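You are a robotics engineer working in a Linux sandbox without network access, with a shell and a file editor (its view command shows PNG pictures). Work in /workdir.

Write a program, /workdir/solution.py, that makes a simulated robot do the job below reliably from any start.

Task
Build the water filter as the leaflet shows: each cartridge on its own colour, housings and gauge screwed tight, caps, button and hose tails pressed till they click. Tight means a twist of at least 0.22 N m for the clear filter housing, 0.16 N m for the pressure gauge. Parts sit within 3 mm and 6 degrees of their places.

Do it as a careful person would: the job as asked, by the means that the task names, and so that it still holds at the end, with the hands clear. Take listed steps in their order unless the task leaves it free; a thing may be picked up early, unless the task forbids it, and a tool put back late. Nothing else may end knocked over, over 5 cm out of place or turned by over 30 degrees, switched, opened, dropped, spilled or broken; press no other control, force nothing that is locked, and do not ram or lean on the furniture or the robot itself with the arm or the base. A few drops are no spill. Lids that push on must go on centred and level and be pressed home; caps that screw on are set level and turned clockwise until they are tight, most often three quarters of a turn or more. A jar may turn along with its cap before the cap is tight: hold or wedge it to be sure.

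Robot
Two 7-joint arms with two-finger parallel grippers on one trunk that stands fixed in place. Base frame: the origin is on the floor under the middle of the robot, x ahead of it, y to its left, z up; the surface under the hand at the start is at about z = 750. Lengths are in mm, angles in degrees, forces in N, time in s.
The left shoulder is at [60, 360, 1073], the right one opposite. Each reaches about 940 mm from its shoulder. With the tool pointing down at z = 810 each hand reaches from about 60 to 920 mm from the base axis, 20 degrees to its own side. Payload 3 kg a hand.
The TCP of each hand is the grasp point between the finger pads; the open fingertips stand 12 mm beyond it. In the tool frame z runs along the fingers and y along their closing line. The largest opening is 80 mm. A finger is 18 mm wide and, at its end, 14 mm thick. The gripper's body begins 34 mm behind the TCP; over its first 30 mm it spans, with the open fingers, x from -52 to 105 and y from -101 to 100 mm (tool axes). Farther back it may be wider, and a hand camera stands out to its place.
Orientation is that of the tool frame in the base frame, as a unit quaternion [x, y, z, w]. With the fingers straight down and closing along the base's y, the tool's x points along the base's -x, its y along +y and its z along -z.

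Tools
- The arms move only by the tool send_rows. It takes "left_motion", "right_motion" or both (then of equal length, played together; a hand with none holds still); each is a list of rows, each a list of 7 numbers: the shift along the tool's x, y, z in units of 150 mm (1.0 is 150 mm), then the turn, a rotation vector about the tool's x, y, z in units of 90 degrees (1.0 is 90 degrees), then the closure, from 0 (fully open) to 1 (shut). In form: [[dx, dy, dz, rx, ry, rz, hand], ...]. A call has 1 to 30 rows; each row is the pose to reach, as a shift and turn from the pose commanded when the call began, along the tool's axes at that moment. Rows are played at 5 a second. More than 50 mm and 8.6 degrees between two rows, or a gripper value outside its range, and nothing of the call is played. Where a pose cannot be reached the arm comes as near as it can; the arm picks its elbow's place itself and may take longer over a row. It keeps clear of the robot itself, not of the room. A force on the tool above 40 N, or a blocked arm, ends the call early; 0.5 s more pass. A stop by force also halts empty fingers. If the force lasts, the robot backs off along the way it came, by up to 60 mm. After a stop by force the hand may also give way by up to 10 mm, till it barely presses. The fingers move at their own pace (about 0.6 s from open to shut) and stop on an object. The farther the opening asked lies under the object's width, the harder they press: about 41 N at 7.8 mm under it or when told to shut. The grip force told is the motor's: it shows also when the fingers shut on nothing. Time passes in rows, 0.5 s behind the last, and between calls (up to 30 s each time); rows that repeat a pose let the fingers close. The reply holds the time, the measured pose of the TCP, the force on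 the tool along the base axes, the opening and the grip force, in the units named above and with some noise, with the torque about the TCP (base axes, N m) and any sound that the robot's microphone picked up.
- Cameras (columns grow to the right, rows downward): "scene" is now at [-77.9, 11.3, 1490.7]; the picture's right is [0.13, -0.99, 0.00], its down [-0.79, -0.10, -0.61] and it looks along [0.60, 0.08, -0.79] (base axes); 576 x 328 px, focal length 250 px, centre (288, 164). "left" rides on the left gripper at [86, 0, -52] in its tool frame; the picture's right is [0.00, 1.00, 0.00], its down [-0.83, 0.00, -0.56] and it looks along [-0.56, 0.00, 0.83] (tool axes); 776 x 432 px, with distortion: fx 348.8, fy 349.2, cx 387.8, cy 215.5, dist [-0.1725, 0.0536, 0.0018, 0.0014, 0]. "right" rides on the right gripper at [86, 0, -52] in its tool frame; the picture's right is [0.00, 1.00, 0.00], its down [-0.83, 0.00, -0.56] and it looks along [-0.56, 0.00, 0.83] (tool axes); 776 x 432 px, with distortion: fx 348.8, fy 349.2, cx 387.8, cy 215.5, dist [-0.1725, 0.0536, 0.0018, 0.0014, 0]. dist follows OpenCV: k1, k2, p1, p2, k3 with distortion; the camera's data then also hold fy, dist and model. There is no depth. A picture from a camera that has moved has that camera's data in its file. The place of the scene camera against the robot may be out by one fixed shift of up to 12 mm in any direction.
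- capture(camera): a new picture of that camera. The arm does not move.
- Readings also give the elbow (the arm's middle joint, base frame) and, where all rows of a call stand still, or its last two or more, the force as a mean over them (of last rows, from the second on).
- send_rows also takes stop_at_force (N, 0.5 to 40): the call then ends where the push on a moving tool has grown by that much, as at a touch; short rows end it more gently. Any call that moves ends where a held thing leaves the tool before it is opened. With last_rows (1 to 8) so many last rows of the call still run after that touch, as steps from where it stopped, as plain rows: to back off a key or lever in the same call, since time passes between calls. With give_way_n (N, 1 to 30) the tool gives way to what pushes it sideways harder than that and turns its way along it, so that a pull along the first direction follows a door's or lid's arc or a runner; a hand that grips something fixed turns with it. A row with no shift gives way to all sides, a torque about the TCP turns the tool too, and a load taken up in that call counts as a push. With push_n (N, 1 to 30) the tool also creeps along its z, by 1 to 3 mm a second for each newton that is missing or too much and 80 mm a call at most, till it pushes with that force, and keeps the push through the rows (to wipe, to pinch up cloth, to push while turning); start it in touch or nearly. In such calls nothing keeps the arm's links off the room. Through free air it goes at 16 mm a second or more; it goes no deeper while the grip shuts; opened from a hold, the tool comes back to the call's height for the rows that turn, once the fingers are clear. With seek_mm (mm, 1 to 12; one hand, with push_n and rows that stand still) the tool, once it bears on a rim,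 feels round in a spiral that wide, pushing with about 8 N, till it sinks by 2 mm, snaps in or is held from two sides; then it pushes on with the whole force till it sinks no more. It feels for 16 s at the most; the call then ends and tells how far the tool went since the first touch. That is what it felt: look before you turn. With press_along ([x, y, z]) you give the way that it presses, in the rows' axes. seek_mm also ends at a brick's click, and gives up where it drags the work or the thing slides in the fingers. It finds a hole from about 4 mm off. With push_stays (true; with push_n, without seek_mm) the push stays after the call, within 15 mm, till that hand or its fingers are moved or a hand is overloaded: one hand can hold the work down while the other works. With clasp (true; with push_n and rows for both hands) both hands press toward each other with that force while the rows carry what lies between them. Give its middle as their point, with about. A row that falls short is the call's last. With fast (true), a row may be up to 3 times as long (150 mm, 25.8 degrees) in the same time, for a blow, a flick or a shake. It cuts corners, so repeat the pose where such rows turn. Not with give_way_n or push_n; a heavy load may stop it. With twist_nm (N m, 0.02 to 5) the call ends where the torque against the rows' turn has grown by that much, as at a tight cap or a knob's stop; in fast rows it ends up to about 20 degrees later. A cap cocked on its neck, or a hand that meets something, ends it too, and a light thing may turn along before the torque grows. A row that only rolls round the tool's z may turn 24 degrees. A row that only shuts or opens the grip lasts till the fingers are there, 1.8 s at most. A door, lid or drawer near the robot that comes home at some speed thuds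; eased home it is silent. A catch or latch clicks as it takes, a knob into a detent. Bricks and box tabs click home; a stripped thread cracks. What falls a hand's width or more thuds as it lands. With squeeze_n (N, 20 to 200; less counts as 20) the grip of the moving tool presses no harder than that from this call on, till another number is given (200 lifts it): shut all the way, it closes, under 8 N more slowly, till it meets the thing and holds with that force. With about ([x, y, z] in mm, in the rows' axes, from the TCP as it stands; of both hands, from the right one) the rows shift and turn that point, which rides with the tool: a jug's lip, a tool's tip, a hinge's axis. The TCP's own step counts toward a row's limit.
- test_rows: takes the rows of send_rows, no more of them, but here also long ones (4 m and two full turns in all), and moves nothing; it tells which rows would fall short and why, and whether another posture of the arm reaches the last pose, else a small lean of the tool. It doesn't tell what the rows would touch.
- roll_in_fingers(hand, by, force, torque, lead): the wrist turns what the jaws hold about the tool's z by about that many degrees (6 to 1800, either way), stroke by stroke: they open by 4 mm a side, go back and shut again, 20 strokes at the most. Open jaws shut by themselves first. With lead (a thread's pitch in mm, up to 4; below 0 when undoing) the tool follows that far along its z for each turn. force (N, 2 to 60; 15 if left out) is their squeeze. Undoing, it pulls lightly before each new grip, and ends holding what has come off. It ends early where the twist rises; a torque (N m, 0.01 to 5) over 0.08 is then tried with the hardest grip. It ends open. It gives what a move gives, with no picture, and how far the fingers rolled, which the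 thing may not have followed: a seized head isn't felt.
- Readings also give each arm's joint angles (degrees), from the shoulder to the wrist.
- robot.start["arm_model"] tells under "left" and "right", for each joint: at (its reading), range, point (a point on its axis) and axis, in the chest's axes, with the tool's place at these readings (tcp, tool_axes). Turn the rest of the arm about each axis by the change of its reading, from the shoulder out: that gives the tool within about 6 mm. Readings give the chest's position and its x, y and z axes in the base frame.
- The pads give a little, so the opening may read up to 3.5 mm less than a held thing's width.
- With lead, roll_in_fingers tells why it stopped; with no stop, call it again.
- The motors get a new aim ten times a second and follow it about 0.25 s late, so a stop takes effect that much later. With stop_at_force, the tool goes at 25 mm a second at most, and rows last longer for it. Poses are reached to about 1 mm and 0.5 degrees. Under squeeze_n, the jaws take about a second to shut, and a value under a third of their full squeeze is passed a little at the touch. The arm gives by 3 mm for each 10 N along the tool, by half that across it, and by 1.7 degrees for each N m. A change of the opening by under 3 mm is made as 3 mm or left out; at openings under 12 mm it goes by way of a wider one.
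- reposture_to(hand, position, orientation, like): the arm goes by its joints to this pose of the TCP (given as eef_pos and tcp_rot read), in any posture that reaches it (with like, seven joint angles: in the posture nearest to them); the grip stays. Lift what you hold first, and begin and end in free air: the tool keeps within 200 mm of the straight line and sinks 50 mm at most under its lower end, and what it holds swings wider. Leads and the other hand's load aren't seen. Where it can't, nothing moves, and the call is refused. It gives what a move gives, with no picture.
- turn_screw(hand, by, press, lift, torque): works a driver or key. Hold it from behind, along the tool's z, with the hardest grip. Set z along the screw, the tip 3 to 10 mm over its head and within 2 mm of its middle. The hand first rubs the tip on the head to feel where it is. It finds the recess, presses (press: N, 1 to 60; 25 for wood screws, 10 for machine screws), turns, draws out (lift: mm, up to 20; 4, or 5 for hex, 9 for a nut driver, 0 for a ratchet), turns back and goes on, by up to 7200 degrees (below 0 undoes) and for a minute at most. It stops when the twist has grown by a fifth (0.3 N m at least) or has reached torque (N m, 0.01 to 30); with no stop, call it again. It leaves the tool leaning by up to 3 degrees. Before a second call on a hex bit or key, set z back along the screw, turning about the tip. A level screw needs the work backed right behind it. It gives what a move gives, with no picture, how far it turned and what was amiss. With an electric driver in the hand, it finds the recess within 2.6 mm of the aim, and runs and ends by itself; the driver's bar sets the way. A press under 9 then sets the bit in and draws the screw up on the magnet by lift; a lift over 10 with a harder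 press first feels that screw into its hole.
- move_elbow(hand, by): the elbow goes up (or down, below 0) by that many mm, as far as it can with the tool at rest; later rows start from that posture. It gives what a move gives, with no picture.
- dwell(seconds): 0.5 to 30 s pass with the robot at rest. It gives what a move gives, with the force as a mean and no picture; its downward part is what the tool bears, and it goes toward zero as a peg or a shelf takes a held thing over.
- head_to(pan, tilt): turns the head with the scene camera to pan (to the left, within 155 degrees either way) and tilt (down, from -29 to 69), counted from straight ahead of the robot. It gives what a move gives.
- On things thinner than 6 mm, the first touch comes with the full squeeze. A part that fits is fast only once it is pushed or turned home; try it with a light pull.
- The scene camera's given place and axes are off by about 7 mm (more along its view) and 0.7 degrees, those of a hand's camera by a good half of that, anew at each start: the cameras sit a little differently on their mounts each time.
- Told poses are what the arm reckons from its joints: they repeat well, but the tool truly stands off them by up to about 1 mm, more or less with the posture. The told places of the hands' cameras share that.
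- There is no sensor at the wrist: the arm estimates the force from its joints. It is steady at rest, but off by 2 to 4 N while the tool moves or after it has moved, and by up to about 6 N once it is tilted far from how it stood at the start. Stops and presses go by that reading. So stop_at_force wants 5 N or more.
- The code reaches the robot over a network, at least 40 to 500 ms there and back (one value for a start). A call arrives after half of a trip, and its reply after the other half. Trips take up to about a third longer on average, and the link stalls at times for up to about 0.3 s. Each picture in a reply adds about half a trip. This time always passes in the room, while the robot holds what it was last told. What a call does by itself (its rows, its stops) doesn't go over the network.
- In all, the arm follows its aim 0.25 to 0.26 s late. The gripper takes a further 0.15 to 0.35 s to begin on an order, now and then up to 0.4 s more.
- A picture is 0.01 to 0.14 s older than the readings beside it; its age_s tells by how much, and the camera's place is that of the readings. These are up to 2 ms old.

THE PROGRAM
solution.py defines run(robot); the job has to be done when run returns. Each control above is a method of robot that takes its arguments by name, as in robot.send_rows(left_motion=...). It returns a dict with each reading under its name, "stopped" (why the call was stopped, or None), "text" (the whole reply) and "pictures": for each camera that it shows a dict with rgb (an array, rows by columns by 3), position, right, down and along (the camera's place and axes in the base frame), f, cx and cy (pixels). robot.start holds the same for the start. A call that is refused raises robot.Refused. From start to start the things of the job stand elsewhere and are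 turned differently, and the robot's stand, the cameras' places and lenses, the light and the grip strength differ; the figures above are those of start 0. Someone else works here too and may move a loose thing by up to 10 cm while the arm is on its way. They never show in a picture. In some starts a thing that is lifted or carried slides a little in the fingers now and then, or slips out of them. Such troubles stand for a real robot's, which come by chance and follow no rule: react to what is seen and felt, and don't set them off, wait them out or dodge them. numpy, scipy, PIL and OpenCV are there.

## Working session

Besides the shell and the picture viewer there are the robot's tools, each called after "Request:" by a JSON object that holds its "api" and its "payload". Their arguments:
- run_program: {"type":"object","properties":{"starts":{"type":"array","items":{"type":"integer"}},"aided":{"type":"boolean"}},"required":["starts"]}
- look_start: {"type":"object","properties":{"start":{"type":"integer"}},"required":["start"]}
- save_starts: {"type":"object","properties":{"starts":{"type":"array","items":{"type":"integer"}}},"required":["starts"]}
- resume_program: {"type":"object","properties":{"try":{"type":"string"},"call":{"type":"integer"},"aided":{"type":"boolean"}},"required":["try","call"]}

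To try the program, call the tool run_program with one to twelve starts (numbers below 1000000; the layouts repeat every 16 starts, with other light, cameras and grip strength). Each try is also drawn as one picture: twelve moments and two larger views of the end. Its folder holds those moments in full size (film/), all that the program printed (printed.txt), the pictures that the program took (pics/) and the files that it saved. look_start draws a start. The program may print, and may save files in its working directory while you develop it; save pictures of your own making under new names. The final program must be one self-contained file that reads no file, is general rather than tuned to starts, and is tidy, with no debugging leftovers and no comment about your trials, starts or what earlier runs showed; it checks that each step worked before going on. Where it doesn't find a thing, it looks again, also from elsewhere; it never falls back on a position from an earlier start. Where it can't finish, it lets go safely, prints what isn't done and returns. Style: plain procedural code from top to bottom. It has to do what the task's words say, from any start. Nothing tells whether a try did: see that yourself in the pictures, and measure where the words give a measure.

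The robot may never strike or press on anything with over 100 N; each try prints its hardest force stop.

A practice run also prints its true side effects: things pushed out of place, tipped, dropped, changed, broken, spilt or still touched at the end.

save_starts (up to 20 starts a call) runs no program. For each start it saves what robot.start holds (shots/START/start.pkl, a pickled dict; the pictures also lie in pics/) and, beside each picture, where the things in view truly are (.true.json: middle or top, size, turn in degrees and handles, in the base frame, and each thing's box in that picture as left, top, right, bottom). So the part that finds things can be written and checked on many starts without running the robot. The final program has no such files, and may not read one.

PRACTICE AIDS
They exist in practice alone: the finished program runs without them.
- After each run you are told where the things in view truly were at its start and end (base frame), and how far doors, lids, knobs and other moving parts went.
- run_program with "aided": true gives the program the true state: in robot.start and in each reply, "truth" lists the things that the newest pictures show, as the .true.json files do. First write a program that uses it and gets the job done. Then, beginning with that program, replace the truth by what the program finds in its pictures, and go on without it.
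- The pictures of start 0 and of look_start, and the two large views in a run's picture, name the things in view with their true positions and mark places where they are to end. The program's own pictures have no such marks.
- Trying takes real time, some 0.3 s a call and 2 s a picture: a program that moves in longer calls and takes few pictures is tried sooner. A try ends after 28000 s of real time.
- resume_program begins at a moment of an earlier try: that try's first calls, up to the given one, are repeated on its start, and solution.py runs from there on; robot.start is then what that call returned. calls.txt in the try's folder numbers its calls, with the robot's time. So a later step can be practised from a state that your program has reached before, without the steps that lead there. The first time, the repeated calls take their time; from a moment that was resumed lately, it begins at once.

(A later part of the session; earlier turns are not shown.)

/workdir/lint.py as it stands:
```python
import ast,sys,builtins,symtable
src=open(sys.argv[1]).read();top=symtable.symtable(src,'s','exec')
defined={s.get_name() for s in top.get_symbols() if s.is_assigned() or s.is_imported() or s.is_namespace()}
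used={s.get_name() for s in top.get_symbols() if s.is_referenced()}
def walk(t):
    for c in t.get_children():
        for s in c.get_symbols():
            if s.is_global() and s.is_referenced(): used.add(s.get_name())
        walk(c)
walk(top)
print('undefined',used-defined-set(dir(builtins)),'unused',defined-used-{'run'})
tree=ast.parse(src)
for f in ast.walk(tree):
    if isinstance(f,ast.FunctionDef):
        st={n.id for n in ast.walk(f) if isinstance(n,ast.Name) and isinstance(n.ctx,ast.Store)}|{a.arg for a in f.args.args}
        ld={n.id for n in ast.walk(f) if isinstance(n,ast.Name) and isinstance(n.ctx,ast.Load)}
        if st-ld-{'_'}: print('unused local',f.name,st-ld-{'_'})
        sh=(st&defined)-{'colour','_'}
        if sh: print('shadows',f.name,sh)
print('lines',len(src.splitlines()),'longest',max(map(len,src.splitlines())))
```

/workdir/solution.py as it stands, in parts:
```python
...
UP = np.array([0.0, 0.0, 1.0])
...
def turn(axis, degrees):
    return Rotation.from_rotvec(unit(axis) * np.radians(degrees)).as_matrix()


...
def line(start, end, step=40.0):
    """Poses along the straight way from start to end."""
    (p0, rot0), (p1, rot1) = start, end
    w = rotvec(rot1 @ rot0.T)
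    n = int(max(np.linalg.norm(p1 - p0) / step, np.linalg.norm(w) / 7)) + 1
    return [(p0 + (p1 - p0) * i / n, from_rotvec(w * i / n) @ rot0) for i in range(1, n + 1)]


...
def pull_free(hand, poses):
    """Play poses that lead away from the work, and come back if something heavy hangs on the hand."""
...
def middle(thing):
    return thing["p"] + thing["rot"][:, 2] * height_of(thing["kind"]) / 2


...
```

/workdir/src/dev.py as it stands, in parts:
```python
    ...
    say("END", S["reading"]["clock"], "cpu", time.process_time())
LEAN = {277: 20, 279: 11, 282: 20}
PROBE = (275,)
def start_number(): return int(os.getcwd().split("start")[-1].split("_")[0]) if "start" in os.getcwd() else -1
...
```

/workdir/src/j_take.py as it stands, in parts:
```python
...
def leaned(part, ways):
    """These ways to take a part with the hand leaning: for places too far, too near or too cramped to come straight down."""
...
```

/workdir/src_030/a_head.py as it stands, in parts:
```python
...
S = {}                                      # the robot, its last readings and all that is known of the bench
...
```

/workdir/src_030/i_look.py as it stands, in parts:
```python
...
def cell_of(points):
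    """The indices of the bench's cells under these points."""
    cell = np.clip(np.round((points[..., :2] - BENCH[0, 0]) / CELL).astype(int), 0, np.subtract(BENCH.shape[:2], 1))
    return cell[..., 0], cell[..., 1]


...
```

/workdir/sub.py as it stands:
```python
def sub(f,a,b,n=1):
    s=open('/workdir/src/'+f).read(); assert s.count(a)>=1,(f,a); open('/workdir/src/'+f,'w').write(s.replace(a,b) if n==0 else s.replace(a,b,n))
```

```bash
cd /workdir; cat src/j_take.py
```

```text
# ---------------------------------------------------------------- taking parts and setting them down

# Grips from a part's end and from its side: the width between the pads, the TCP's distance from its foot, and how far askew.
END_GRIP = {"button": (18.7, 18.5), "tail": (9.8, 32), "gauge": (37.1, 26), "ring": (5.3, 14.2), "cap": (24.7, 18),
            "housing": (37, 152), **{colour: (32, 92) for colour in COLOURS}}
SIDE_GRIP = {"tail": (17.1, (8,), (0, 14, 28)), "housing": (53, (80, 95, 65, 110, 50, 35), (0, 18, 30)),
             **{colour: (32, (45, 58, 32, 72, 20, 84), (0, 22, 45)) for colour in COLOURS}}
RING_WALL = 25.3
HOVER = 60.0
MOST_LEAN = (-28.0, 45.0)       # with the hand low over the bench: the camera downward, and upward


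def leaned(part, ways):
    """These ways to take a part with the hand leaning: for places too far, too near or too cramped to come straight down."""
    axis, points, rolls = part["rot"][:, 2], skin(part), (-24, -12, 0, 12, 24) if tilt_of(part) > 50 else (0,)
    for _, cost, width, gap, p, straight in ways:
        for pitch in (-28, -14, 0, 14, 28) if abs(straight[:, 1] @ axis) < 0.1 else ():
            for roll in rolls:
                rot = turn(axis, roll) @ turn(straight[:, 1], pitch) @ straight
                if gaps(points, HAND_BOXES, p[None], rot[None])[0] > 0.5:
                    yield "other", cost + np.hypot(pitch, roll), width, gap, p, rot


def grasps(part, leaning):
    """The ways to take a part. From the "end" it can be mounted, from the "side" handed over, else only moved."""
    kind, foot, axis, tilt = part["kind"], part["p"], part["rot"][:, 2], tilt_of(part)
    bearing, (width, height), ways = bearing_of(part), END_GRIP[kind], []
    if kind == "ring":
        for yaw in YAWS:
            aligned = swing(UP, axis) @ tool_down(yaw)
            for n, rot in enumerate((aligned, tool_down(yaw))[:1 + (tilt > 5)]):
                ways += [("end", 2 * n, width, 14, foot + axis * 2.5 + side * RING_WALL * aligned[:, 1] - rot[:, 2] * (height - 2.5), rot)
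                         for side in (-1, 1)]
    elif tilt < 9:
        ways = [("end", 0, width, width + 15, foot + axis * height, swing(UP, axis) @ tool_down(yaw)) for yaw in YAWS]
    elif tilt > 50 and kind in SIDE_GRIP:
        across, heights, skews = SIDE_GRIP[kind]
        for askew in {sign * skew for skew in skews for sign in (-1, 1)}:
            slant = np.radians(abs(askew))
            gap = max(across + 15, across / np.cos(slant) + 18 * np.tan(slant) + 7)
            for flip in (0, 180):
                rot, use = tool_down(bearing + askew + flip), "other" if flip or askew else "side"
                ways += [(use, (askew / 8) ** 2 + n, across, gap, foot + axis * s, rot) for n, s in enumerate(heights)]
                ways += [("other", (askew / 8) ** 2 + 5, width, width + 15, foot + axis * 29, rot)] * (kind == "tail")
    else:
        for flip, lean in ((180, max(-tilt, MOST_LEAN[0])), (0, min(tilt, MOST_LEAN[1]))):
            for yaw, askew in [(yaw, 0) for yaw in YAWS[::2]] if tilt > 160 else [(bearing + flip, a) for a in (0, -18, 18)]:
                for share in (1, 0.6, 0.2):
                    rot = tool_down(yaw + askew, lean * share)
                    ways.append(("other", (askew / 8) ** 2 + max(tilt - abs(lean) * share, 0) / 6, width, width + 15,
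                                 foot + axis * (height - 8.5) - rot[:, 2] * 8.5, rot))
    if kind in STUBBY and abs(tilt - 90) < 15:
        for rot in (tool_down(bearing - 90), tool_down(bearing + 90)):
            ways += [("other", 25 + abs(x), height_of(kind), height_of(kind) + 10, middle(part) + x * rot[:, 0], rot) for x in (-4, 0, 4)]
    on_slab = over_base(middle(part)) and middle(part)[2] > MAT_Z + SLAB and lowest(part) > MAT_Z + 20
    floor = max(lowest(part), (S["base"]["p"][2] + SLAB + 0.5) * on_slab)
    for use, cost, width, gap, p, rot in leaned(part, ways) if leaning else ways:
        cost *= 1 + part.get("turns", 0) * (use == "other")
        tips = p + filled((-9, -gap / 2 - 14, 12), (9, gap / 2 + 14, 12), 9) @ rot.T
        too_low = max(floor + (1.6 if kind == "ring" else 2.5) - tips[:, 2].min(), 0)
        cost += 3 * max((S["floor"][cell_of(tips)] + 1 - tips[:, 2] - too_low).max(), 0) + 8 * too_low * (kind == "ring")
        cost += 25 * sum(np.linalg.norm(p - plan["p"]) < 14 and angle_of(rot @ plan["rot"].T) < 25 for plan in S["failed"])
        yield dict(part=part, use=use, cost=cost, p=p + UP * too_low, rot=rot, width=width, gap=gap, leaning=leaning)


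def jostled(way, lots):
    """The things that a long, lying part would swing into as fingers that come askew turn it square."""
    part, across = way["part"], way["rot"][:, 1]
    axis, radius = part["rot"][:, 2], radius_of(part["kind"])
    if part["kind"] not in SIDE_GRIP or abs(axis @ across) < 0.1:
        return []
    along = np.linspace(radius / 2, height_of(part["kind"]) - radius / 2, 16) - (way["p"] - part["p"]) @ axis
    spines = way["p"] + along[:, None] * unit(axis - np.multiply.outer((0, 0.5, 1), axis @ across * across))[:, None]
    rooms = [cKDTree(points).query(spines)[0].min(1) for _, points in lots]
    return [thing for (thing, _), (now, *swung) in zip(lots, rooms) if min(swung) < min(now - 1, radius + 4)]


def best_grasp(part, afterwards, leaning=False):
    """The cheapest way to take a part, given the cost of what must follow for each hand and kind of grip."""
    every, lots, plans = list(grasps(part, leaning)), obstacles([part]), []
    for way in every:
        hit = jostled(way, lots)
        way.update(cost=way["cost"] + BLOCKED * len(hit), blocker=next(filter(None, hit), None) if S["failures"] < 3 else None)
    for width, gap in {(way["width"], way["gap"]) for way in every}:
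        ways = [way for way in every if (way["width"], way["gap"]) == (width, gap)]
        p, rot = (np.array([way[key] for way in ways]) for key in ("p", "rot"))
        for hand in HANDS:
            cost, blocker = rate(hand, p, rot, finger_boxes(gap) + finger_boxes(width), lots)
            cost += 1.0 * (hand != S["busy"]) + angle_of(rot @ DOWN.T) / 120 + np.maximum(-SIDE[hand] * p[:, 1], 0) / 60
            plans += [dict(way, hand=hand, blocker=thing or way["blocker"], cost=way["cost"] + more + afterwards.get((hand, way["use"]), 0))
                      for way, more, thing in zip(ways, cost, blocker)]
    best = min(plans, key=lambda plan: plan["cost"], default=None)
    return best if leaning or best["cost"] < np.inf else best_grasp(part, afterwards, True) or best


def confirm(hand, part):
    """Find a loose part anew in a close picture or else in one from higher up, with more of it in view and less shade."""
    p, rot = aimed_pose(hand)
    for higher, least in ((0, 0.32), (80, 0.48)):
        if higher:
            move(hand, p + UP * higher, rot)
        views = [look(hand)]
        if refit(part, views, (4, 4, 1, 6, 6, 6), starts=other_rests(part), least=least, reaches=(12, 8, 5, 3, 2)):
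            settle(part, views)
            if higher:
                move(hand, p, rot)
            return
    raise Trouble(f"the {part['kind']} is not where it was")


def check_hold(hand, view, spread):
    """See how the part sits in the fingers. The spread is along and about the tool's axes."""
    part, rot = held(hand), view["tool_axes"]
    slid = [(part["p"] - UP * far, part["rot"]) for far in (3.5, 7, 12) if spread[2] > 1.2]
    if refit(part, [view], spread, rot, slid, least=0.22):
        mind_hole(part, [view])
    attach(part, hand)


def seize(hand, part, width, slack=0.0):
    """Shut the fingers on a part, which comes to lie midway between the pads."""
    opening = grip(hand, 0, 20 if part["kind"] == "ring" else 200)
    if not width - 1.7 < opening < width + 1.7 + slack:
        grip(hand, width + 12)
        raise Trouble(f"the fingers did not get the {part['kind']}")
    attach(part, hand)
    (foot, axes), askew = part["local"], max(opening - width - 1.5, 0) / 22
    axis, along = unit(np.clip(axes[:, 2], (-1, -askew, -1), (1, askew, 1))), foot @ axes[:, 2]
    aside = np.copysign(RING_WALL - 1.2, foot[1]) * (part["kind"] == "ring")
    if abs(axes[1, 2]) > 0.9:
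        axis, along = np.array([0, np.sign(axes[1, 2]), 0]), -width / 2
    part.update(local=((foot - axes[:, 2] * along) * (1, 0, 1) + axis * along + (0, aside, 0), swing(axes[:, 2], axis) @ axes), width=width)


def pick(plan):
    """Look at a part from just above it and take it. Tells whether it still lay so that the plan held."""
    hand, part = plan["hand"], plan["part"]
    park(OTHER[hand])
    S["gap"][hand], S["spot"] = plan["gap"], middle(part)
    S["failed"].append(plan)
    travel(hand, plan["p"] - plan["rot"][:, 2] * HOVER, plan["rot"])
    confirm(hand, part)
    apart = lambda way: np.linalg.norm(way["p"] - plan["p"]) + angle_of(way["rot"] @ plan["rot"].T)
    alike = (way for way in grasps(part, plan["leaning"]) if all(way[key] == plan[key] for key in ("use", "width", "gap")))
    way = min(alike, key=apart, default=None)
    if way is None or apart(way) > 14:
        S["failed"].pop()
        return False
    if feel_to(hand, way["p"], way["rot"]) > 4 and tool_pose(hand)[0][2] > MAT_Z + 15.5:
        raise Trouble(f"the fingers do not get down beside the {part['kind']}")
    if part["kind"] == "ring":
        move(hand, way["p"], way["rot"])
    seize(hand, part, way["width"], way["gap"] - way["width"] - 6 if way["use"] == "other" else part["kind"] == "ring")
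    check_hold(hand, look(hand), (0.8, 0.4, 1.0, 0.3, 0.5 if way["use"] == "end" else 3, 0.3))
    p, rot = aimed_pose(hand)
    if not pull_free(hand, line((p, rot), (p + UP * 20, rot), 5)):
        let_go(hand)
        raise Trouble(f"the {part['kind']} does not come free")
    S["failed"].pop()
    S["spot"] = None
    return True


def meeting(giver):
    """Where the giver holds its part upright, low over the bench, for the other hand to take it from above."""
    part, taker = held(giver), OTHER[giver]
    (foot, axes), lots, base = part["local"], obstacles([part]), S["base"]["p"]
    p, rot, cost = [], [], []
    for ahead in (0.3, 0.7):
        level = frame([ahead, -SIDE[giver], 0], -UP)
        for x in (420, base[0] - 110, base[0] - 50):
            for y in (0, 90 * SIDE[giver]):
                for z in (920, 960, 1000, 1050, 1100):
                    p.append((x, y, z))
                    rot.append(swing(level @ axes[:, 2], UP) @ level)
                    cost.append((z - 920) / 25 + abs(x - base[0] + 110) / 30)
    p, rot = np.array(p), np.array(rot)
    cost += rate(giver, p, rot, finger_boxes(80) + load_boxes(giver), lots, 110)[0]
    top, down = p + rot @ foot + UP * END_GRIP[part["kind"]][1], np.array([frame(-UP, one[:, 2]) for one in rot])
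    cost += rate(taker, top, down, [], lots)[0]
    if cost.min() >= BLOCKED:
        raise Trouble("there is no room to pass a part from hand to hand")
    return p[cost.argmin()], rot[cost.argmin()]


def hand_over(giver):
    """Stand a part that is held from its side upright, see it from two places, and take it by its end with the other hand."""
    part, taker = held(giver), OTHER[giver]
    (width, height), wide = END_GRIP[part["kind"]], reading(giver, "opening") + 16
    travel(giver, *meeting(giver))
    follow()
    (pads, level), views = tool_pose(giver), []

    def end():
        axis = part["rot"][:, 2]
        return part["p"] + axis * max(height, (pads - part["p"]) @ axis + 24), frame(-axis, level[:, 2])

    S["gap"][taker] = width + 16
    for aside in (-70 * np.sign(level[0, 1]), 0):
        travel(taker, end()[0] + UP * HOVER + level[:, 1] * aside, end()[1])
        views.append(look(taker))
    slid = [(part["p"] + way * far, part["rot"]) for way in (-UP, level[:, 2]) for far in (5, 10)]
    if not refit(part, views, (3, 1.5, 2.5, 1, 4, 1), level, slid, least=0.25):
        raise Trouble(f"the {part['kind']} is not seen in the other hand")
    attach(part, giver)
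    if feel_to(taker, *end()) > 3:
        raise Trouble(f"the fingers do not get down beside the {part['kind']}")
    follow()
    seize(taker, part, width, 2)
    grip(giver, wide)
    back_off(giver, 110)
    check_hold(taker, look(taker), (1.0, 0.4, 1.0, 0.3, 1.5, 0.3))
    park(giver)
    return taker


def loosen(hand, by):
    """Take the load off the hand, then open it by so much."""
    follow()
    held(hand)["on"] = None
    eased = (0, 0, -0.42 * max(-reading(hand, "force") @ tool_pose(hand)[1][:, 2], 0))
    send_rows(hand, [(eased, np.zeros(3), gap) for gap in (0, reading(hand, "opening") + by)])


def let_go(hand):
    """Open the hand and draw it back. Out of a ring it leans away, so as not to wedge."""
    part = held(hand)
    ring = part["kind"] == "ring"
    loosen(hand, 4 if ring else 12)
    for lean in (6, 14) if ring else (0,):
        p, rot = aimed_pose(hand)
        leaned = turn(np.cross(UP, p - middle(part)), lean) @ rot
        out = p + 13 * (rot - leaned)[:, 2] + UP
        if pull_free(hand, line((p, rot), (out, leaned)) + line((out, leaned), (out - 25 * leaned[:, 2], leaned), 5)):
            return back_off(hand, HOVER - 26)
    raise Trouble(f"the fingers do not come away from the {part['kind']}")


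def strain(hand, spots):
    """How far these spots are from the middle of the hand's reach: up to 1 it works there with ease."""
    return np.abs(np.linalg.norm(from_shoulder(hand, spots), axis=1) - 510) / 230


def set_down(hand, for_both=False):
    """Put the held part on a free spot: as upright as can be, or lying if it is held from the side.
    One that does not come to stand yet goes where the hand can turn it further, and one that was in the way goes well aside."""
    part = held(hand)
    kind, (foot, axes), lots = part["kind"], part["local"], obstacles([part])
    slant, half = np.degrees(np.arctan2(-axes[0, 2], -axes[2, 2])) * (abs(axes[1, 2]) < 0.9), height_of(kind) / 2
    lying = kind in SIDE_GRIP and bool(abs(slant) > 60)
    rot = np.array([tool_down(yaw, np.clip(np.copysign(90 * lying, slant) - slant, *MOST_LEAN)) for yaw in YAWS])
    rot = rot[(rot @ axes)[:, 0, 2] > -0.3] if lying else rot[::2]
    released = new_thing(kind, rot[0] @ foot, rot[0] @ axes)
    under, unfinished = lowest(released), for_both and not lying and tilt_of(released) > 45
    boxes = finger_boxes(reading(hand, "opening") + 15) + load_boxes(hand) + [((-125, -102, -98), (125, 102, -48))] * lying
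    spots = np.dstack([BENCH, S["floor"]])[::5, ::5][S["room"][::5, ::5] > radius_of(kind) + 10]
    free = cKDTree(np.concatenate([points for _, points in lots])[:, :2]).query(spots[:, :2])[0] - radius_of(kind)
    merit = np.minimum(free, 110) - 0.12 * np.linalg.norm(spots - tool_pose(hand)[0], axis=1)
    merit -= 200 * for_both * (strain(OTHER[hand], spots) > 1) + 140 * unfinished * strain(hand, spots)
    if kind != S["step"][0]:
        for place in [tool_pose(hand)[0], seat_line()[0]] + [middle(other) for other in things_of(S["step"][0]) if not other["on"]]:
            merit -= 200 * (np.linalg.norm((spots - place)[:, :2], axis=1) < 170)
    merit[(free < 15) | (strain(hand, spots) > 1)] = -np.inf
    plans, further = [], np.array([tool_down(bearing_of(dict(rot=one @ axes)), MOST_LEAN[1]) for one in rot])
    while len(plans) < 6 and merit.max() > -np.inf:
        spot = spots[merit.argmax()]
        p = spot - (rot @ (foot + axes[:, 2] * half)) * (1, 1, 0) + UP * (0.7 - under)
        ends = cell_of(spot + np.multiply.outer((-half, half), rot @ axes[:, 2]))
        flat = ((S["floor"][ends] == spot[2]) & (S["room"][ends] > 15)).all(0)
        cost = np.where(flat, angle_of(rot @ tool_pose(hand)[1].T) / 120, np.inf)
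        if cost.min() < np.inf:
            cost += rate(hand, p, rot, boxes, lots)[0] + (np.minimum(rate(hand, p, further, [], lots)[0], 50) if unfinished else 0)
        if cost.min() < BLOCKED:
            plans.append((cost.min() - merit.max() / 8, p[cost.argmin()], rot[cost.argmin()]))
        merit[np.linalg.norm(spots - spot, axis=1) < 40] = -np.inf
    if not plans:
        raise Trouble(f"there is no room to set the {kind} down")
    _, p, rot = min(plans, key=lambda plan: plan[0])
    travel(hand, p - rot[:, 2] * 25, rot)
    feel_to(hand, p, rot, step=3)
    let_go(hand)
    part["turns"] = part.get("turns", 0) + unfinished
    if not lying and kind != "ring":
        tilt = min((tilt for tilt, _ in RESTS[kind]), key=lambda tilt: abs(tilt - tilt_of(part)))
        part.update(resting(kind, middle(part)[:2], tilt, bearing_of(part), p[2] - 0.7 + under))
```

```bash
cd /workdir; cat lg.sh; ./lg.sh 277 56 92 230
```

```text
#!/bin/bash
# lg.sh run from to : log lines between call numbers, shortened
f=$(ls /workdir/runs/*_start$1/log.txt | tail -1)
awk -v a=$2 -v b=$3 '/^#/{n=substr($1,2)+0} n>=a&&n<=b' $f | grep -v "capture\|fit pin" | sed -E 's/ rt=[0-9]+//; s/, /,/g; s/ sen / /' | cut -c1-${4:-190}
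  fit base  0.51/34 moved [0.3,0.2,0.2] 0.1d ERR[0.2 0.5 -0.0] tilt 0/0
  fit button right 0.34/4 moved [-0.4,0.0,-0.1] 0.9d 4 3 -6 -7 ERR[-1.5 0.7 -0.6] tilt 1/1
#57 t=163.5 stop_=7 R10 [448.0 0.8 808.7] F[-3.8 -1.5 4.3] T0.0 o18.7 q3=27 q7=65 
  height button 31.28 aside [-1.0,-0.1,0.0] clicked False
#58 t=165.4 push_=9 R5 [448.2 1.0 808.5] F[-4.7 -2.9 8.8] T0.0 o18.7 q3=27 q7=65 
  height button 31.08 aside [-0.8,0.1,0.0] clicked False
#59 t=167.3 push_=15 R5 [447.8 0.7 807.5] F[-6.7 -4.5 14.1] T0.03 o18.7 q3=27 q7=65  heard: snap
  height button 30.08 aside [-1.2,-0.2,0.0] clicked True
#60 t=168.9  R2 [448.7 0.8 808.2] F[-1.4 0.3 0.6] T-0.03 o30.6 q3=27 q7=65 
#61 t=171.2 stop_=7 R7 [447.5 0.5 834.1] F[-0.4 0.5 -1.0] T-0.08 o30.6 q3=29 q7=62 
#62 t=172.7  R3 [446.5 0.7 868.1] F[-0.1 0.4 -0.8] T0.0 o30.6 q3=33 q7=58 
PLAN #62 t=172.7 tail>in: right other tail [332.0,117.0,766.0] tilt 97 cost 0 STAGE
#63 t=178.4  R14 [328.8 143.3 837.9] F[-1.8 0.0 1.5] T0.18 o30.6 q3=36 q7=67 
  fit tail  0.53/15 moved [-0.2,0.4,1.2] 3.3d ERR[-0.4 0.1 -0.2] tilt 100/100
#65 t=183.2 stop_=7 R16 [341.4 123.2 783.4] F[-2.2 1.6 0.2] T0.06 o30.6 q3=32 q7=68 
#66 t=184.9 squee=200 R1 [341.2 124.3 785.7] F[-1.2 1.9 4.0] T0.07 o0.0 q3=32 q7=68 
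#67 t=186.6 squee=200 R1 [341.2 124.3 785.8] F[-1.3 0.7 0.2] T0.08 o29.0 q3=32 q7=68 
TROUBLE #67 the fingers did not get the tail
#68 t=189.7 stop_=7 R11 [330.9 140.4 829.8] F[-1.1 -0.2 -0.5] T0.0 o29.0 q3=35 q7=66 
#69 t=193.8  R14 [298.9 98.6 1005.0] F[1.9 0.7 -0.6] T-0.1 o80.1 q3=48 q7=32 
#71 t=198.5  R16 [341.4 80.9 1005.4] F[-1.3 0.7 0.4] T-0.03 o80.1 q3=54 q7=-32 
#73 t=203.3  R16 [369.7 116.3 1005.5] F[-0.3 1.6 0.3] T0.04 o80.1 q3=63 q7=-99 
  fit base  0.81/444 moved [-0.8,-0.5,-0.0] 0.1d ERR[-0.7 -0.0 -0.0] tilt 0/0
  fit orange  0.92/166 moved [0.2,0.0,-0.6] 0.0d ERR[-0.3 0.3 -0.7] tilt 0/0
  fit white  0.68/67 moved [0.2,0.9,0.9] 0.7d ERR[-0.4 -0.2 0.8] tilt 1/0
  fit tail  0.60/50 moved [2.5,-7.6,-1.3] 5.4d ERR[0.2 -0.1 -1.0] tilt 99/100
  fit tail  0.66/54 moved [0.1,0.4,0.1] 1.5d ERR[0.5 -0.5 -0.9] tilt 100/100
STOCK base[480 51 790]t0s0.81; ring[536 -290 772]t0s0.82; ring[445 -290 772]t0s0.82; ring[352 -290 772]t0s0.77; cap[596 -200 761]t25s0.85; cap[466 -149 764]t0s0.77; cap[328 -134 764]t0s0.77; orange[398 268 810]t0s0.91; black[564 2
PLAN #74 t=203.3 tail>in: right other tail [334.0,111.0,765.0] tilt 99 cost 0 STAGE
#75 t=214.4  R28 [332.0 137.3 836.6] F[-1.4 1.2 1.8] T0.14 o32.6 q3=28 q7=66 
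  fit tail  0.54/14 moved [0.5,-0.3,1.1] 2.6d ERR[0.9 -0.5 -0.8] tilt 102/100
#77 t=219.2 stop_=7 R16 [343.5 115.0 783.1] F[-1.4 1.9 0.9] T0.05 o32.6 q3=24 q7=68 
#78 t=220.7 squee=200 R1 [342.9 117.1 786.8] F[-1.0 2.7 7.7] T0.06 o0.0 q3=24 q7=68 
#79 t=222.6 squee=200 R1 [342.9 117.1 786.8] F[-0.8 1.3 0.1] T0.09 o29.0 q3=24 q7=68 
TROUBLE #79 the fingers did not get the tail
#80 t=225.6 stop_=7 R11 [333.8 133.4 829.2] F[-1.0 0.1 -1.1] T0.02 o29.0 q3=27 q7=66 
#81 t=229.4  R13 [301.1 92.5 1005.5] F[-0.2 0.6 -0.7] T0.0 o79.6 q3=36 q7=29 
#83 t=234.2  R16 [343.7 73.9 1005.6] F[-1.1 0.9 0.1] T0.01 o79.6 q3=38 q7=-35 
#85 t=239.0  R16 [371.3 109.9 1006.4] F[-1.7 0.0 0.1] T-0.04 o79.6 q3=40 q7=-104 
  fit base  0.83/464 moved [-0.3,0.2,0.3] 0.0d ERR[-0.9 0.2 0.3] tilt 0/0
  fit orange  0.91/161 moved [-0.2,0.4,-0.1] 0.1d ERR[-0.5 0.3 -0.3] tilt 0/0
  fit white  0.65/60 moved [-0.1,1.1,1.0] 1.0d ERR[-0.6 -0.0 0.9] tilt 1/0
  fit tail  0.63/51 moved [2.7,-4.0,-1.8] 8.8d ERR[-0.3 0.4 -0.1] tilt 94/90
  fit tail  0.67/54 moved [-0.2,0.2,0.6] 0.4d ERR[0.4 0.6 -0.4] tilt 100/100
STOCK base[480 51 790]t0s0.83; ring[536 -290 772]t0s0.82; ring[445 -290 772]t0s0.82; ring[352 -290 772]t0s0.77; cap[596 -200 761]t25s0.85; cap[466 -149 764]t0s0.77; cap[328 -134 764]t0s0.77; orange[398 268 810]t0s0.91; black[564 2
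PLAN #86 t=239.0 tail>in: right other tail [337.0,107.0,766.0] tilt 94 cost 0 STAGE
#87 t=249.8  R28 [322.1 126.4 837.6] F[-1.6 -0.4 1.7] T0.09 o32.1 q3=20 q7=77 
  fit tail  0.48/14 moved [-0.0,0.2,-0.7] 3.4d ERR[0.0 -0.1 -0.1] tilt 91/90
#89 t=254.5 stop_=7 R16 [345.8 112.3 784.7] F[-1.3 0.4 1.3] T0.15 o32.1 q3=16 q7=78 
#90 t=256.0 squee=200 R1 [345.8 111.1 784.7] F[-2.5 1.9 1.0] T0.03 o0.0 q3=16 q7=78 
#91 t=257.6 squee=200 R1 [345.7 111.1 784.9] F[-2.5 1.8 1.1] T0.03 o29.0 q3=16 q7=78 
TROUBLE #91 the fingers did not get the tail
#92 t=260.5 stop_=7 R10 [325.7 123.0 829.2] F[0.6 0.7 0.6] T-0.01 o29.0 q3=19 q7=75 
```

```bash
cd /workdir; python3 - <<'E'
from sub import sub
sub('j_take.py', '''        cost += 3 * max((S["floor"][cell_of(tips)] + 1 - tips[:, 2] - too_low).max(), 0) + 8 * too_low * (kind == "ring")
''', '''        if leaning and too_low > 9:
            continue
        cost += 3 * max((S["floor"][cell_of(tips)] + 1 - tips[:, 2] - too_low).max(), 0) + 8 * too_low * (kind == "ring")
''')
E
python3 - <<'E'
import re
s=open('/workdir/src/dev.py').read()
s=s.replace("LEAN = {277: 20, 279: 11, 282: 20}","LEAN = {}").replace("PROBE = (275,)","PROBE = ()")
open('/workdir/src/dev.py','w').write(s)
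E
cat src/l_run.py; cat final.sh; cat mk.sh
```

```text
# ---------------------------------------------------------------- the job

# The leaflet's steps in their order: the kind of part and its place on the base.
STEPS = ([("button", "button"), ("tail", "in"), ("tail", "out"), ("gauge", "gauge")] + [("ring", colour) for colour in COLOURS]
         + [(colour, colour) for colour in COLOURS] + [(kind, colour) for kind in ("cap", "housing") for colour in COLOURS])


def next_move(kind, mounts):
    """The plan for the next part to take: one of this kind, or a thing that is in its way."""
    best, afterwards = min(mounts.values(), key=lambda plan: plan["cost"]), {}
    detour = best["cost"] + 30
    for hand in HANDS:
        afterwards.update({(hand, "end"): min(mounts[hand]["cost"], detour), (hand, "other"): detour + 10,
                           (hand, "side"): 5 + min(mounts[OTHER[hand]]["cost"], detour)})
    plan = min((best_grasp(part, afterwards) for part in things_of(kind) if not part["on"]), key=lambda plan: plan["cost"])
    plan["mount"] = plan["use"] != "other" and mounts[plan["hand"] if plan["use"] == "end" else OTHER[plan["hand"]]]["cost"] <= detour
    plan["blocker"] = best["blocker"] or plan["blocker"]
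    for _ in range(3):
        if plan["blocker"] and plan["cost"] < np.inf:
            plan = dict(best_grasp(plan["blocker"], {(hand, "other"): 10 for hand in HANDS}), mount=False)
    if plan["blocker"] or plan["cost"] == np.inf:
        raise Trouble(f"no hand can get at the {plan['part']['kind']}")
    return plan


def free_hands():
    """Leave a held part on its seat if it has entered there, else put it on the bench, and get the hands clear."""
    for hand in (S["busy"], OTHER[S["busy"]]):
        if held(hand) and reading(hand, "opening") < 2:
            forget(held(hand))
        p, rot = aimed_pose(hand)
        if held(hand) and held(hand) is seat_taken():
            let_go(hand)
        elif p[2] < (900 if held(hand) else 1100):
            pull_free(hand, line((p, rot), (p + 50 * (UP if held(hand) else -rot[:, 2]), rot), 5))
    for hand in HANDS:
        if held(hand):
            park(OTHER[hand])
            check_hold(hand, look(hand), (1.5, 0.5, 2, 0.5, 5, 0.5))
            set_down(hand)


def recover():
    """After trouble: get the hands free, and look round where it happened."""
    spot, S["spot"] = tool_pose(S["busy"])[0] if S["spot"] is None else S["spot"], None
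    free_hands()
    look_round(spot)


def install(kind):
    """Do one step of the leaflet, clearing the way, standing the part up and starting again as often as need be."""
    trouble, S["failures"] = None, 0
    for _ in range(30):
        try:
            if trouble:
                trouble = None
                recover()
            if not things_of("base") or all(part["on"] for part in things_of(kind)):
                take_stock(overview(20 * S["failures"]), BENCH)
            if not things_of("base") or all(part["on"] for part in things_of(kind)):
                raise Trouble(f"the {kind if things_of('base') else 'base'} is not to be seen")
            mounts = {hand: mounting(hand) for hand in HANDS}
            best = min(mounts.values(), key=lambda plan: plan["cost"])
            if seat_taken() and best["cost"] < BLOCKED:
                say(f"PLAN #{DEV['n']} finish", S["step"])  #DEV
                return finish(seat_taken(), best)
            plan = next_move(kind, mounts)
            note_plan(plan)  #DEV
            if pick(plan):
                hand = hand_over(plan["hand"]) if plan["use"] == "side" else plan["hand"]
                if plan["mount"]:
                    return mount(hand)
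                set_down(hand, for_both=plan["part"]["kind"] == kind)
        except Trouble as error:
            trouble, S["failures"] = error, S["failures"] + 1
            note_trouble(error)  #DEV
            if S["failures"] > 13:
                raise
            print(f"Trying again because {error}.")
    raise Trouble(f"the {kind} could not be brought to its seat")


def wind_up():
    """Put down what is still held and take both hands clear."""
    try:
        if any(held(hand) for hand in HANDS):
            free_hands()
        for hand in (S["busy"], OTHER[S["busy"]]):
            park(hand)
    except Trouble as trouble:
        print(f"The hands could not be taken clear: {trouble}.")


def run(robot):
    begin(robot)
    left = list(STEPS)
    try:
        first_survey()
        while left:
            S["step"] = left[0]
            install(left[0][0])
            left.pop(0)
        print("The water filter is built.")
    except Exception as trouble:        # whatever went wrong, the hands are still taken clear
        say("CRASH" * (not isinstance(trouble, Trouble)), traceback.format_exc())  #DEV
        print(f"Stopped because {trouble}. Not done:", ", ".join(f"{kind} ({place})" for kind, place in left))
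    wind_up()
#!/bin/bash
# final.sh : solution.py = sources without dev lines
cd /workdir; cat src/[a-y]_*.py | grep -v '#DEV' > solution.py; python3 -m py_compile solution.py; python3 lint.py solution.py
#!/bin/bash
# mk.sh [exp.py] : solution.py = sources + dev helpers (+ experiment)
cd /workdir; (echo "import os;os.environ['OMP_NUM_THREADS']=os.environ['OPENBLAS_NUM_THREADS']='1'"; cat src/[a-y]_*.py src/dev.py $1) > solution.py; python3 -m py_compile solution.py
```

```bash
cd /workdir; ./lg.sh 279 248 260 200; ./lg.sh 279 425 460 200
```

```text
#248 t=582.9  R5 [486.8 52.2 872.5] F[-0.3 -1.7 -1.9] T-0.12 o48.7 q3=30 q7=-41 
  fit base  0.80/93 moved [-0.3,-0.5,-0.1] 0.2d ERR[-0.8 -0.1 -0.2] tilt 0/0
  fit gauge  0.27/5 moved [0.6,-0.2,1.2] 1.8d 5 7 ERR[-0.7 0.3 1.1] tilt 2/0
#250 t=584.7  R4 [486.7 52.5 922.9] F[-0.2 -1.9 -1.0] T-0.22 o48.7 q3=32 q7=-44 
  fit base  0.86/107 moved [0.1,-0.3,0.1] 0.1d ERR[-0.6 -0.4 -0.1] tilt 0/0
  fit gauge  0.50/20 moved [0.2,0.3,0.6] 0.6d 20 19 ERR[-0.8 -0.1 0.6] tilt 0/0
seated gauge [0.2,0.3,0.6] 0.62
PLAN #251 t=584.7 ring>white: right other ring [582.0,-301.0,772.0] tilt 0 cost 0 STAGE
#252 t=593.1  R22 [592.6 -276.5 843.5] F[0.5 -2.9 -0.9] T-0.15 o13.7 q3=10 q7=11 
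  fit ring  0.77/40 moved [0.9,1.0,0.2] 0.2d ERR[-0.4 -0.5 -0.3] tilt 0/0
#254 t=597.5 stop_=7 R16 [583.9 -274.0 786.5] F[1.3 -3.2 2.0] T-0.02 o13.7 q3=9 q7=11 
#255 t=598.5  R2 [583.7 -274.0 786.5] F[1.9 -3.2 2.9] T-0.03 o13.7 q3=9 q7=11 
#256 t=599.9 squee=20 R1 [582.3 -273.8 786.3] F[-0.6 -0.5 3.7] T-0.22 o0.0 q3=9 q7=11 
#257 t=600.9 squee=200 R1 [582.4 -272.5 786.5] F[0.4 1.5 3.1] T-0.06 o16.5 q3=9 q7=11 
TROUBLE #257 the fingers did not get the ring
#258 t=603.7 stop_=7 R11 [595.1 -273.8 833.5] F[-0.8 -0.8 -1.8] T-0.2 o17.1 q3=9 q7=11 
#259 t=607.0  R12 [546.1 -290.9 1005.2] F[-1.7 -2.1 -0.8] T-0.16 o79.5 q3=9 q7=18 
#425 t=1082.8  R16 [397.9 -347.2 1005.7] F[0.3 -0.4 -2.8] T-0.26 o80.1 q3=-1 q7=-56 
  fit ring  0.92/170 moved [1.7,-0.5,1.0] 0.7d ERR[0.0 -0.5 0.2] tilt 1/0
  fit ring  0.85/134 moved [-1.1,1.4,0.2] 1.1d ERR[0.1 -1.0 -0.0] tilt 23/23
  fit ring  0.91/154 moved [1.3,-0.3,1.2] 0.5d ERR[0.1 -1.3 0.4] tilt 1/0
  fit cap  0.77/58 moved [1.4,0.3,-0.7] 2.7d ERR[-0.6 -1.4 -0.7] tilt 3/0
STOCK base[529 10 790]t0s0.86; ring[415 -186 759]t0s0.90; ring[408 -309 770]t23s0.85; ring[493 -212 759]t0s0.89; cap[662 -236 757]t0s0.89; cap[508 -155 764]t0s0.76; cap[371 -97 764]t0s0.62; orange[502
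PLAN #426 t=1082.8 ring>white: right other ring [408.0,-309.0,770.0] tilt 23 cost 0 STAGE
#427 t=1090.2  R13 [406.7 -322.2 844.9] F[0.0 -3.0 0.0] T-0.34 o13.7 q3=-16 q7=-94 
  fit ring  0.79/40 moved [-0.5,0.8,-0.4] 0.9d ERR[-0.3 -0.2 -0.5] tilt 22/23
#429 t=1094.8 stop_=7 R16 [389.0 -306.1 792.3] F[0.1 -2.3 1.1] T-0.18 o13.7 q3=-12 q7=-99 STOP row 16 (right hand): F changed by as much as was asked; cp now lies on the row's line,as far along as the
#430 t=1096.6 stop_=7 R5 [389.1 -306.3 792.4] F[0.4 -1.7 1.4] T-0.2 o13.7 q3=-12 q7=-98 STOP row 5 (right hand): F changed by as much as was asked; cp now lies on the row's line,as far along as the to
#431 t=1097.7  R2 [388.9 -306.4 792.0] F[1.6 -3.4 8.7] T-0.25 o13.4 q3=-11 q7=-100 
#432 t=1098.8 squee=20 R1 [388.0 -305.7 790.1] F[0.9 -1.8 4.0] T-0.16 o0.0 q3=-11 q7=-100 
#433 t=1100.5 squee=200 R1 [388.0 -305.6 792.6] F[-3.8 0.5 8.4] T-0.29 o16.0 q3=-11 q7=-99 
TROUBLE #433 the fingers did not get the ring
#434 t=1103.1 stop_=7 R10 [402.3 -317.4 835.4] F[0.7 -2.1 -2.5] T-0.39 o17.1 q3=-14 q7=-93 
#435 t=1108.3  R22 [298.7 -580.6 1117.6] F[2.1 -1.8 -1.2] T-0.2 o17.1 q3=-15 q7=-33 
#436 rep t=1109.6  R0 [299.9 -579.9 1120.6] F[1.2 -2.0 -2.1] T-0.16 o17.1 q3=-1 q7=-42 
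#437 t=1116.6  L30 [380.8 -334.9 1014.7] F[4.4 2.6 0.1] T-0.05 o80.1 q3=44 q7=116 
#438 t=1117.5  L2 [381.5 -335.1 1006.0] F[2.3 3.1 0.9] T0.24 o80.1 q3=44 q7=116 
#440 t=1124.5  L30 [412.0 -339.2 1005.9] F[1.3 2.5 -2.0] T-0.07 o80.1 q3=64 q7=-62 
#441 t=1128.5  L17 [426.6 -341.2 1005.7] F[0.5 1.6 -0.1] T-0.15 o80.1 q3=70 q7=-152 
#443 t=1133.0  L18 [444.0 -300.1 1005.4] F[1.3 3.6 -1.2] T-0.14 o80.1 q3=58 q7=-81 
  fit ring  0.93/159 moved [-1.7,-0.2,1.1] 1.1d ERR[-1.5 -0.5 0.3] tilt 1/0
  fit ring  0.80/148 moved [-2.3,-1.0,1.9] 5.7d ERR[-1.8 -1.1 0.5] tilt 17/16
  fit ring  0.94/166 moved [-1.8,-0.3,1.2] 0.9d ERR[-1.3 -1.4 0.4] tilt 1/0
  fit cap  0.68/50 moved [-0.8,0.1,-0.9] 2.1d ERR[-1.8 -1.4 -0.9] tilt 2/0
STOCK base[529 10 790]t0s0.86; ring[413 -186 759]t0s0.91; ring[405 -309 772]t17s0.80; ring[491 -212 759]t0s0.91; cap[662 -236 757]t0s0.89; cap[507 -155 764]t0s0.67; cap[371 -97 764]t0s0.62; orange[502
PLAN #444 t=1133.0 ring>white: right other ring [405.0,-309.0,772.0] tilt 17 cost 0 STAGE
#445 t=1143.5  L30 [357.8 548.2 1117.0] F[0.4 3.5 -2.0] T-0.05 o80.1 q3=130 q7=2 
#446 t=1145.1  L5 [300.1 580.0 1120.4] F[2.6 1.9 -0.2] T-0.04 o80.1 q3=132 q7=5 
#447 rep t=1151.5  L0 [299.7 580.4 1120.1] F[0.5 3.7 -1.6] T-0.08 o80.1 q3=-1 q7=-42 
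#448 t=1157.0  R24 [396.5 -318.6 846.0] F[-0.2 -1.7 -1.0] T-0.18 o14.0 q3=52 q7=87 
  fit ring  0.76/37 moved [1.7,0.4,-0.8] 0.9d ERR[-0.2 -0.7 -0.2] tilt 16/16
#450 t=1161.3 stop_=7 R16 [386.5 -306.4 790.5] F[-0.7 -2.3 0.3] T-0.2 o14.0 q3=46 q7=99 STOP row 16 (right hand): F changed by as much as was asked; cp now lies on the row's line,as far along as the t
#451 t=1163.0 stop_=7 R4 [385.1 -305.5 790.4] F[-0.4 -2.7 0.1] T-0.15 o14.0 q3=46 q7=99 STOP row 4 (right hand): F changed by as much as was asked; cp now lies on the row's line,as far along as the to
#452 t=1164.0  R2 [385.5 -305.4 790.5] F[0.8 -1.2 6.0] T-0.21 o13.7 q3=46 q7=100 
#453 t=1165.9 squee=20 R1 [385.5 -305.1 789.4] F[1.4 -4.0 3.2] T-0.3 o5.3 q3=45 q7=100 
  fit ring right 0.43/8 moved [0.3,0.2,-0.3] 3.2d ERR[-0.1 -0.3 -0.3] tilt 18/20
#455 t=1167.8 stop_=7 R5 [385.2 -305.1 808.2] F[0.0 -1.6 -2.7] T-0.43 o5.3 q3=51 q7=95 
#456 t=1175.2  R30 [575.5 -180.9 814.1] F[-0.7 -2.3 -1.2] T-0.3 o5.3 q3=53 q7=-28 
#457 t=1176.8  R5 [588.4 -172.3 797.4] F[-0.2 -3.0 -0.3] T-0.07 o5.3 q3=50 q7=-38 
#458 t=1179.7 stop_=7 R11 [589.6 -170.6 772.7] F[-0.4 -3.6 1.0] T-0.04 o5.3 q3=47 q7=-36 
#459 t=1181.1  R2 [589.6 -170.6 772.7] F[-0.8 -3.5 0.4] T-0.06 o9.0 q3=47 q7=-36 
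#460 t=1182.9 stop_=7 R6 [593.8 -173.0 798.5] F[-0.1 -2.0 -3.2] T-0.25 o9.0 q3=53 q7=-42 
```

```bash
cd /workdir; rm -rf src_031; cp -r src src_031; ./final.sh; wc solution.py; sed -n 1,75p solution.py; grep -n "say(\|DEV\|note_\|truth" solution.py
```

```text
undefined set() unused set()
shadows from_shoulder {'hand'}
shadows forward {'hand'}
shadows inverse {'hand'}
shadows postures {'hand'}
shadows reading {'hand'}
shadows tool_pose {'hand'}
shadows aimed_pose {'hand'}
shadows arrived {'hand'}
shadows send_rows {'hand'}
shadows send {'hand'}
shadows move {'hand'}
shadows feel_to {'hand'}
shadows pull_free {'hand'}
shadows back_off {'hand'}
shadows grip {'hand'}
shadows go_by_joints {'hand'}
shadows begin {'hand'}
shadows make_view {'hand'}
shadows calibrate {'turned', 'hand'}
shadows new_thing {'kind'}
shadows things_of {'kind'}
shadows held {'hand'}
shadows height_of {'kind'}
shadows radius_of {'kind'}
shadows own_tubes {'kind'}
shadows balance {'hand'}
shadows resting {'kind'}
shadows stencils {'inside'}
shadows guesses {'kind'}
shadows shortfall {'kind'}
shadows look_alikes {'kind'}
shadows candidates {'kind'}
shadows find {'kind'}
shadows load_boxes {'hand'}
shadows moving_boxes {'hand'}
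shadows rate {'hand'}
shadows way_across {'hand'}
shadows clear_way {'hand'}
shadows go_across {'hand'}
shadows travel {'hand'}
shadows park {'hand'}
shadows missing {'kind'}
shadows look {'hand'}
shadows viewpoint {'hand'}
shadows overview {'hand'}
shadows take_stock {'kind'}
shadows look_round {'hand'}
shadows grasps {'kind'}
shadows best_grasp {'hand'}
shadows confirm {'hand'}
shadows check_hold {'hand'}
shadows seize {'hand'}
shadows pick {'hand'}
shadows loosen {'hand'}
shadows let_go {'leaned', 'hand'}
shadows strain {'hand'}
shadows set_down {'kind', 'hand'}
shadows seat_line {'kind'}
shadows seat_taken {'kind'}
shadows see_on_seat {'kind'}
shadows mounting {'kind', 'hand'}
shadows sight {'kind', 'hand'}
shadows push {'hand'}
shadows lay_ring {'hand'}
shadows engage {'hand'}
shadows regrip {'hand'}
shadows press {'hand'}
shadows screw {'kind', 'hand'}
shadows flatten_ring {'hand'}
shadows fasten {'kind', 'hand'}
shadows mount {'hand'}
shadows finish {'hand'}
shadows next_move {'kind', 'hand'}
shadows free_hands {'hand'}
shadows install {'kind', 'hand'}
shadows wind_up {'hand'}
shadows run {'kind'}
shadows misses {'turned'}
lines 1946 longest 146
 1946 13359 99446 solution.py
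import cv2
import numpy as np
from scipy.spatial import cKDTree
from scipy.spatial.transform import Rotation

HANDS = ("left", "right")
OTHER = {"left": "right", "right": "left"}
SIDE = {"left": 1.0, "right": -1.0}
SHOULDER = {hand: np.array([60.0, 360 * SIDE[hand], 1073]) for hand in HANDS}
UP = np.array([0.0, 0.0, 1.0])
DOWN = np.diag([-1.0, 1.0, -1.0])           # fingers down, camera towards the robot

S = {}                                      # the robot, its last readings and all that is known of the bench


class Trouble(Exception):
    """A step did not go as planned."""


# ---------------------------------------------------------------- geometry

def unit(v):
    v = np.asarray(v, float)
    return v / np.maximum(np.linalg.norm(v, axis=-1, keepdims=True), 1e-9)


def turn(axis, degrees):
    return Rotation.from_rotvec(unit(axis) * np.radians(degrees)).as_matrix()


def rotvec(matrix):
    return Rotation.from_matrix(matrix).as_rotvec(degrees=True)


def from_rotvec(degrees):
    return Rotation.from_rotvec(np.array(degrees, float), degrees=True).as_matrix()


def angle_of(matrix):
    return np.linalg.norm(rotvec(matrix), axis=-1)


def angle_between(a, b):
    return float(np.degrees(np.arccos(np.clip(unit(a) @ unit(b), -1, 1))))


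def heading(degrees):
    a = np.radians(degrees)
    return np.stack([np.cos(a), np.sin(a), np.zeros_like(a)], -1)


def frame(z, x):
    """The axes with this z, and with x as near to the given one as can be."""
    z = unit(z)
    y = unit(np.cross(z, x))
    return np.stack([np.cross(y, z), y, z], -1)


def tool_down(yaw, lean=0.0):
    """The tool pointing down, turned by yaw; lean tips the camera's view towards straight down."""
    return turn(UP, yaw) @ turn([0, 1, 0], lean) @ DOWN


def swing(a, b):
    """The shortest turn that takes direction a to direction b."""
    axis = np.cross(a, b)
    return turn(axis, angle_between(a, b)) if np.linalg.norm(axis) > 1e-7 else np.eye(3)


# ---------------------------------------------------------------- arm kinematics

def from_shoulder(hand, points):
    """The level way from this arm's shoulder to the points."""
    return (points - SHOULDER[hand]) * (1, 1, 0)
```

```bash
cd /workdir; python3 - <<'E'
from sub import sub
sub('j_take.py', '''        leaned = turn(np.cross(UP, p - middle(part)), lean) @ rot
        out = p + 13 * (rot - leaned)[:, 2] + UP
        if pull_free(hand, line((p, rot), (out, leaned)) + line((out, leaned), (out - 25 * leaned[:, 2], leaned), 5)):''',
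'''        tipped = turn(np.cross(UP, p - middle(part)), lean) @ rot
        out = p + 13 * (rot - tipped)[:, 2] + UP
        if pull_free(hand, line((p, rot), (out, tipped)) + line((out, tipped), (out - 25 * tipped[:, 2], tipped), 5)):''')
E
rm -rf src_031; cp -r src src_031; ./final.sh | grep -v shadows; cp solution.py final_031.py
```

```text
undefined set() unused set()
lines 1946 longest 146
```

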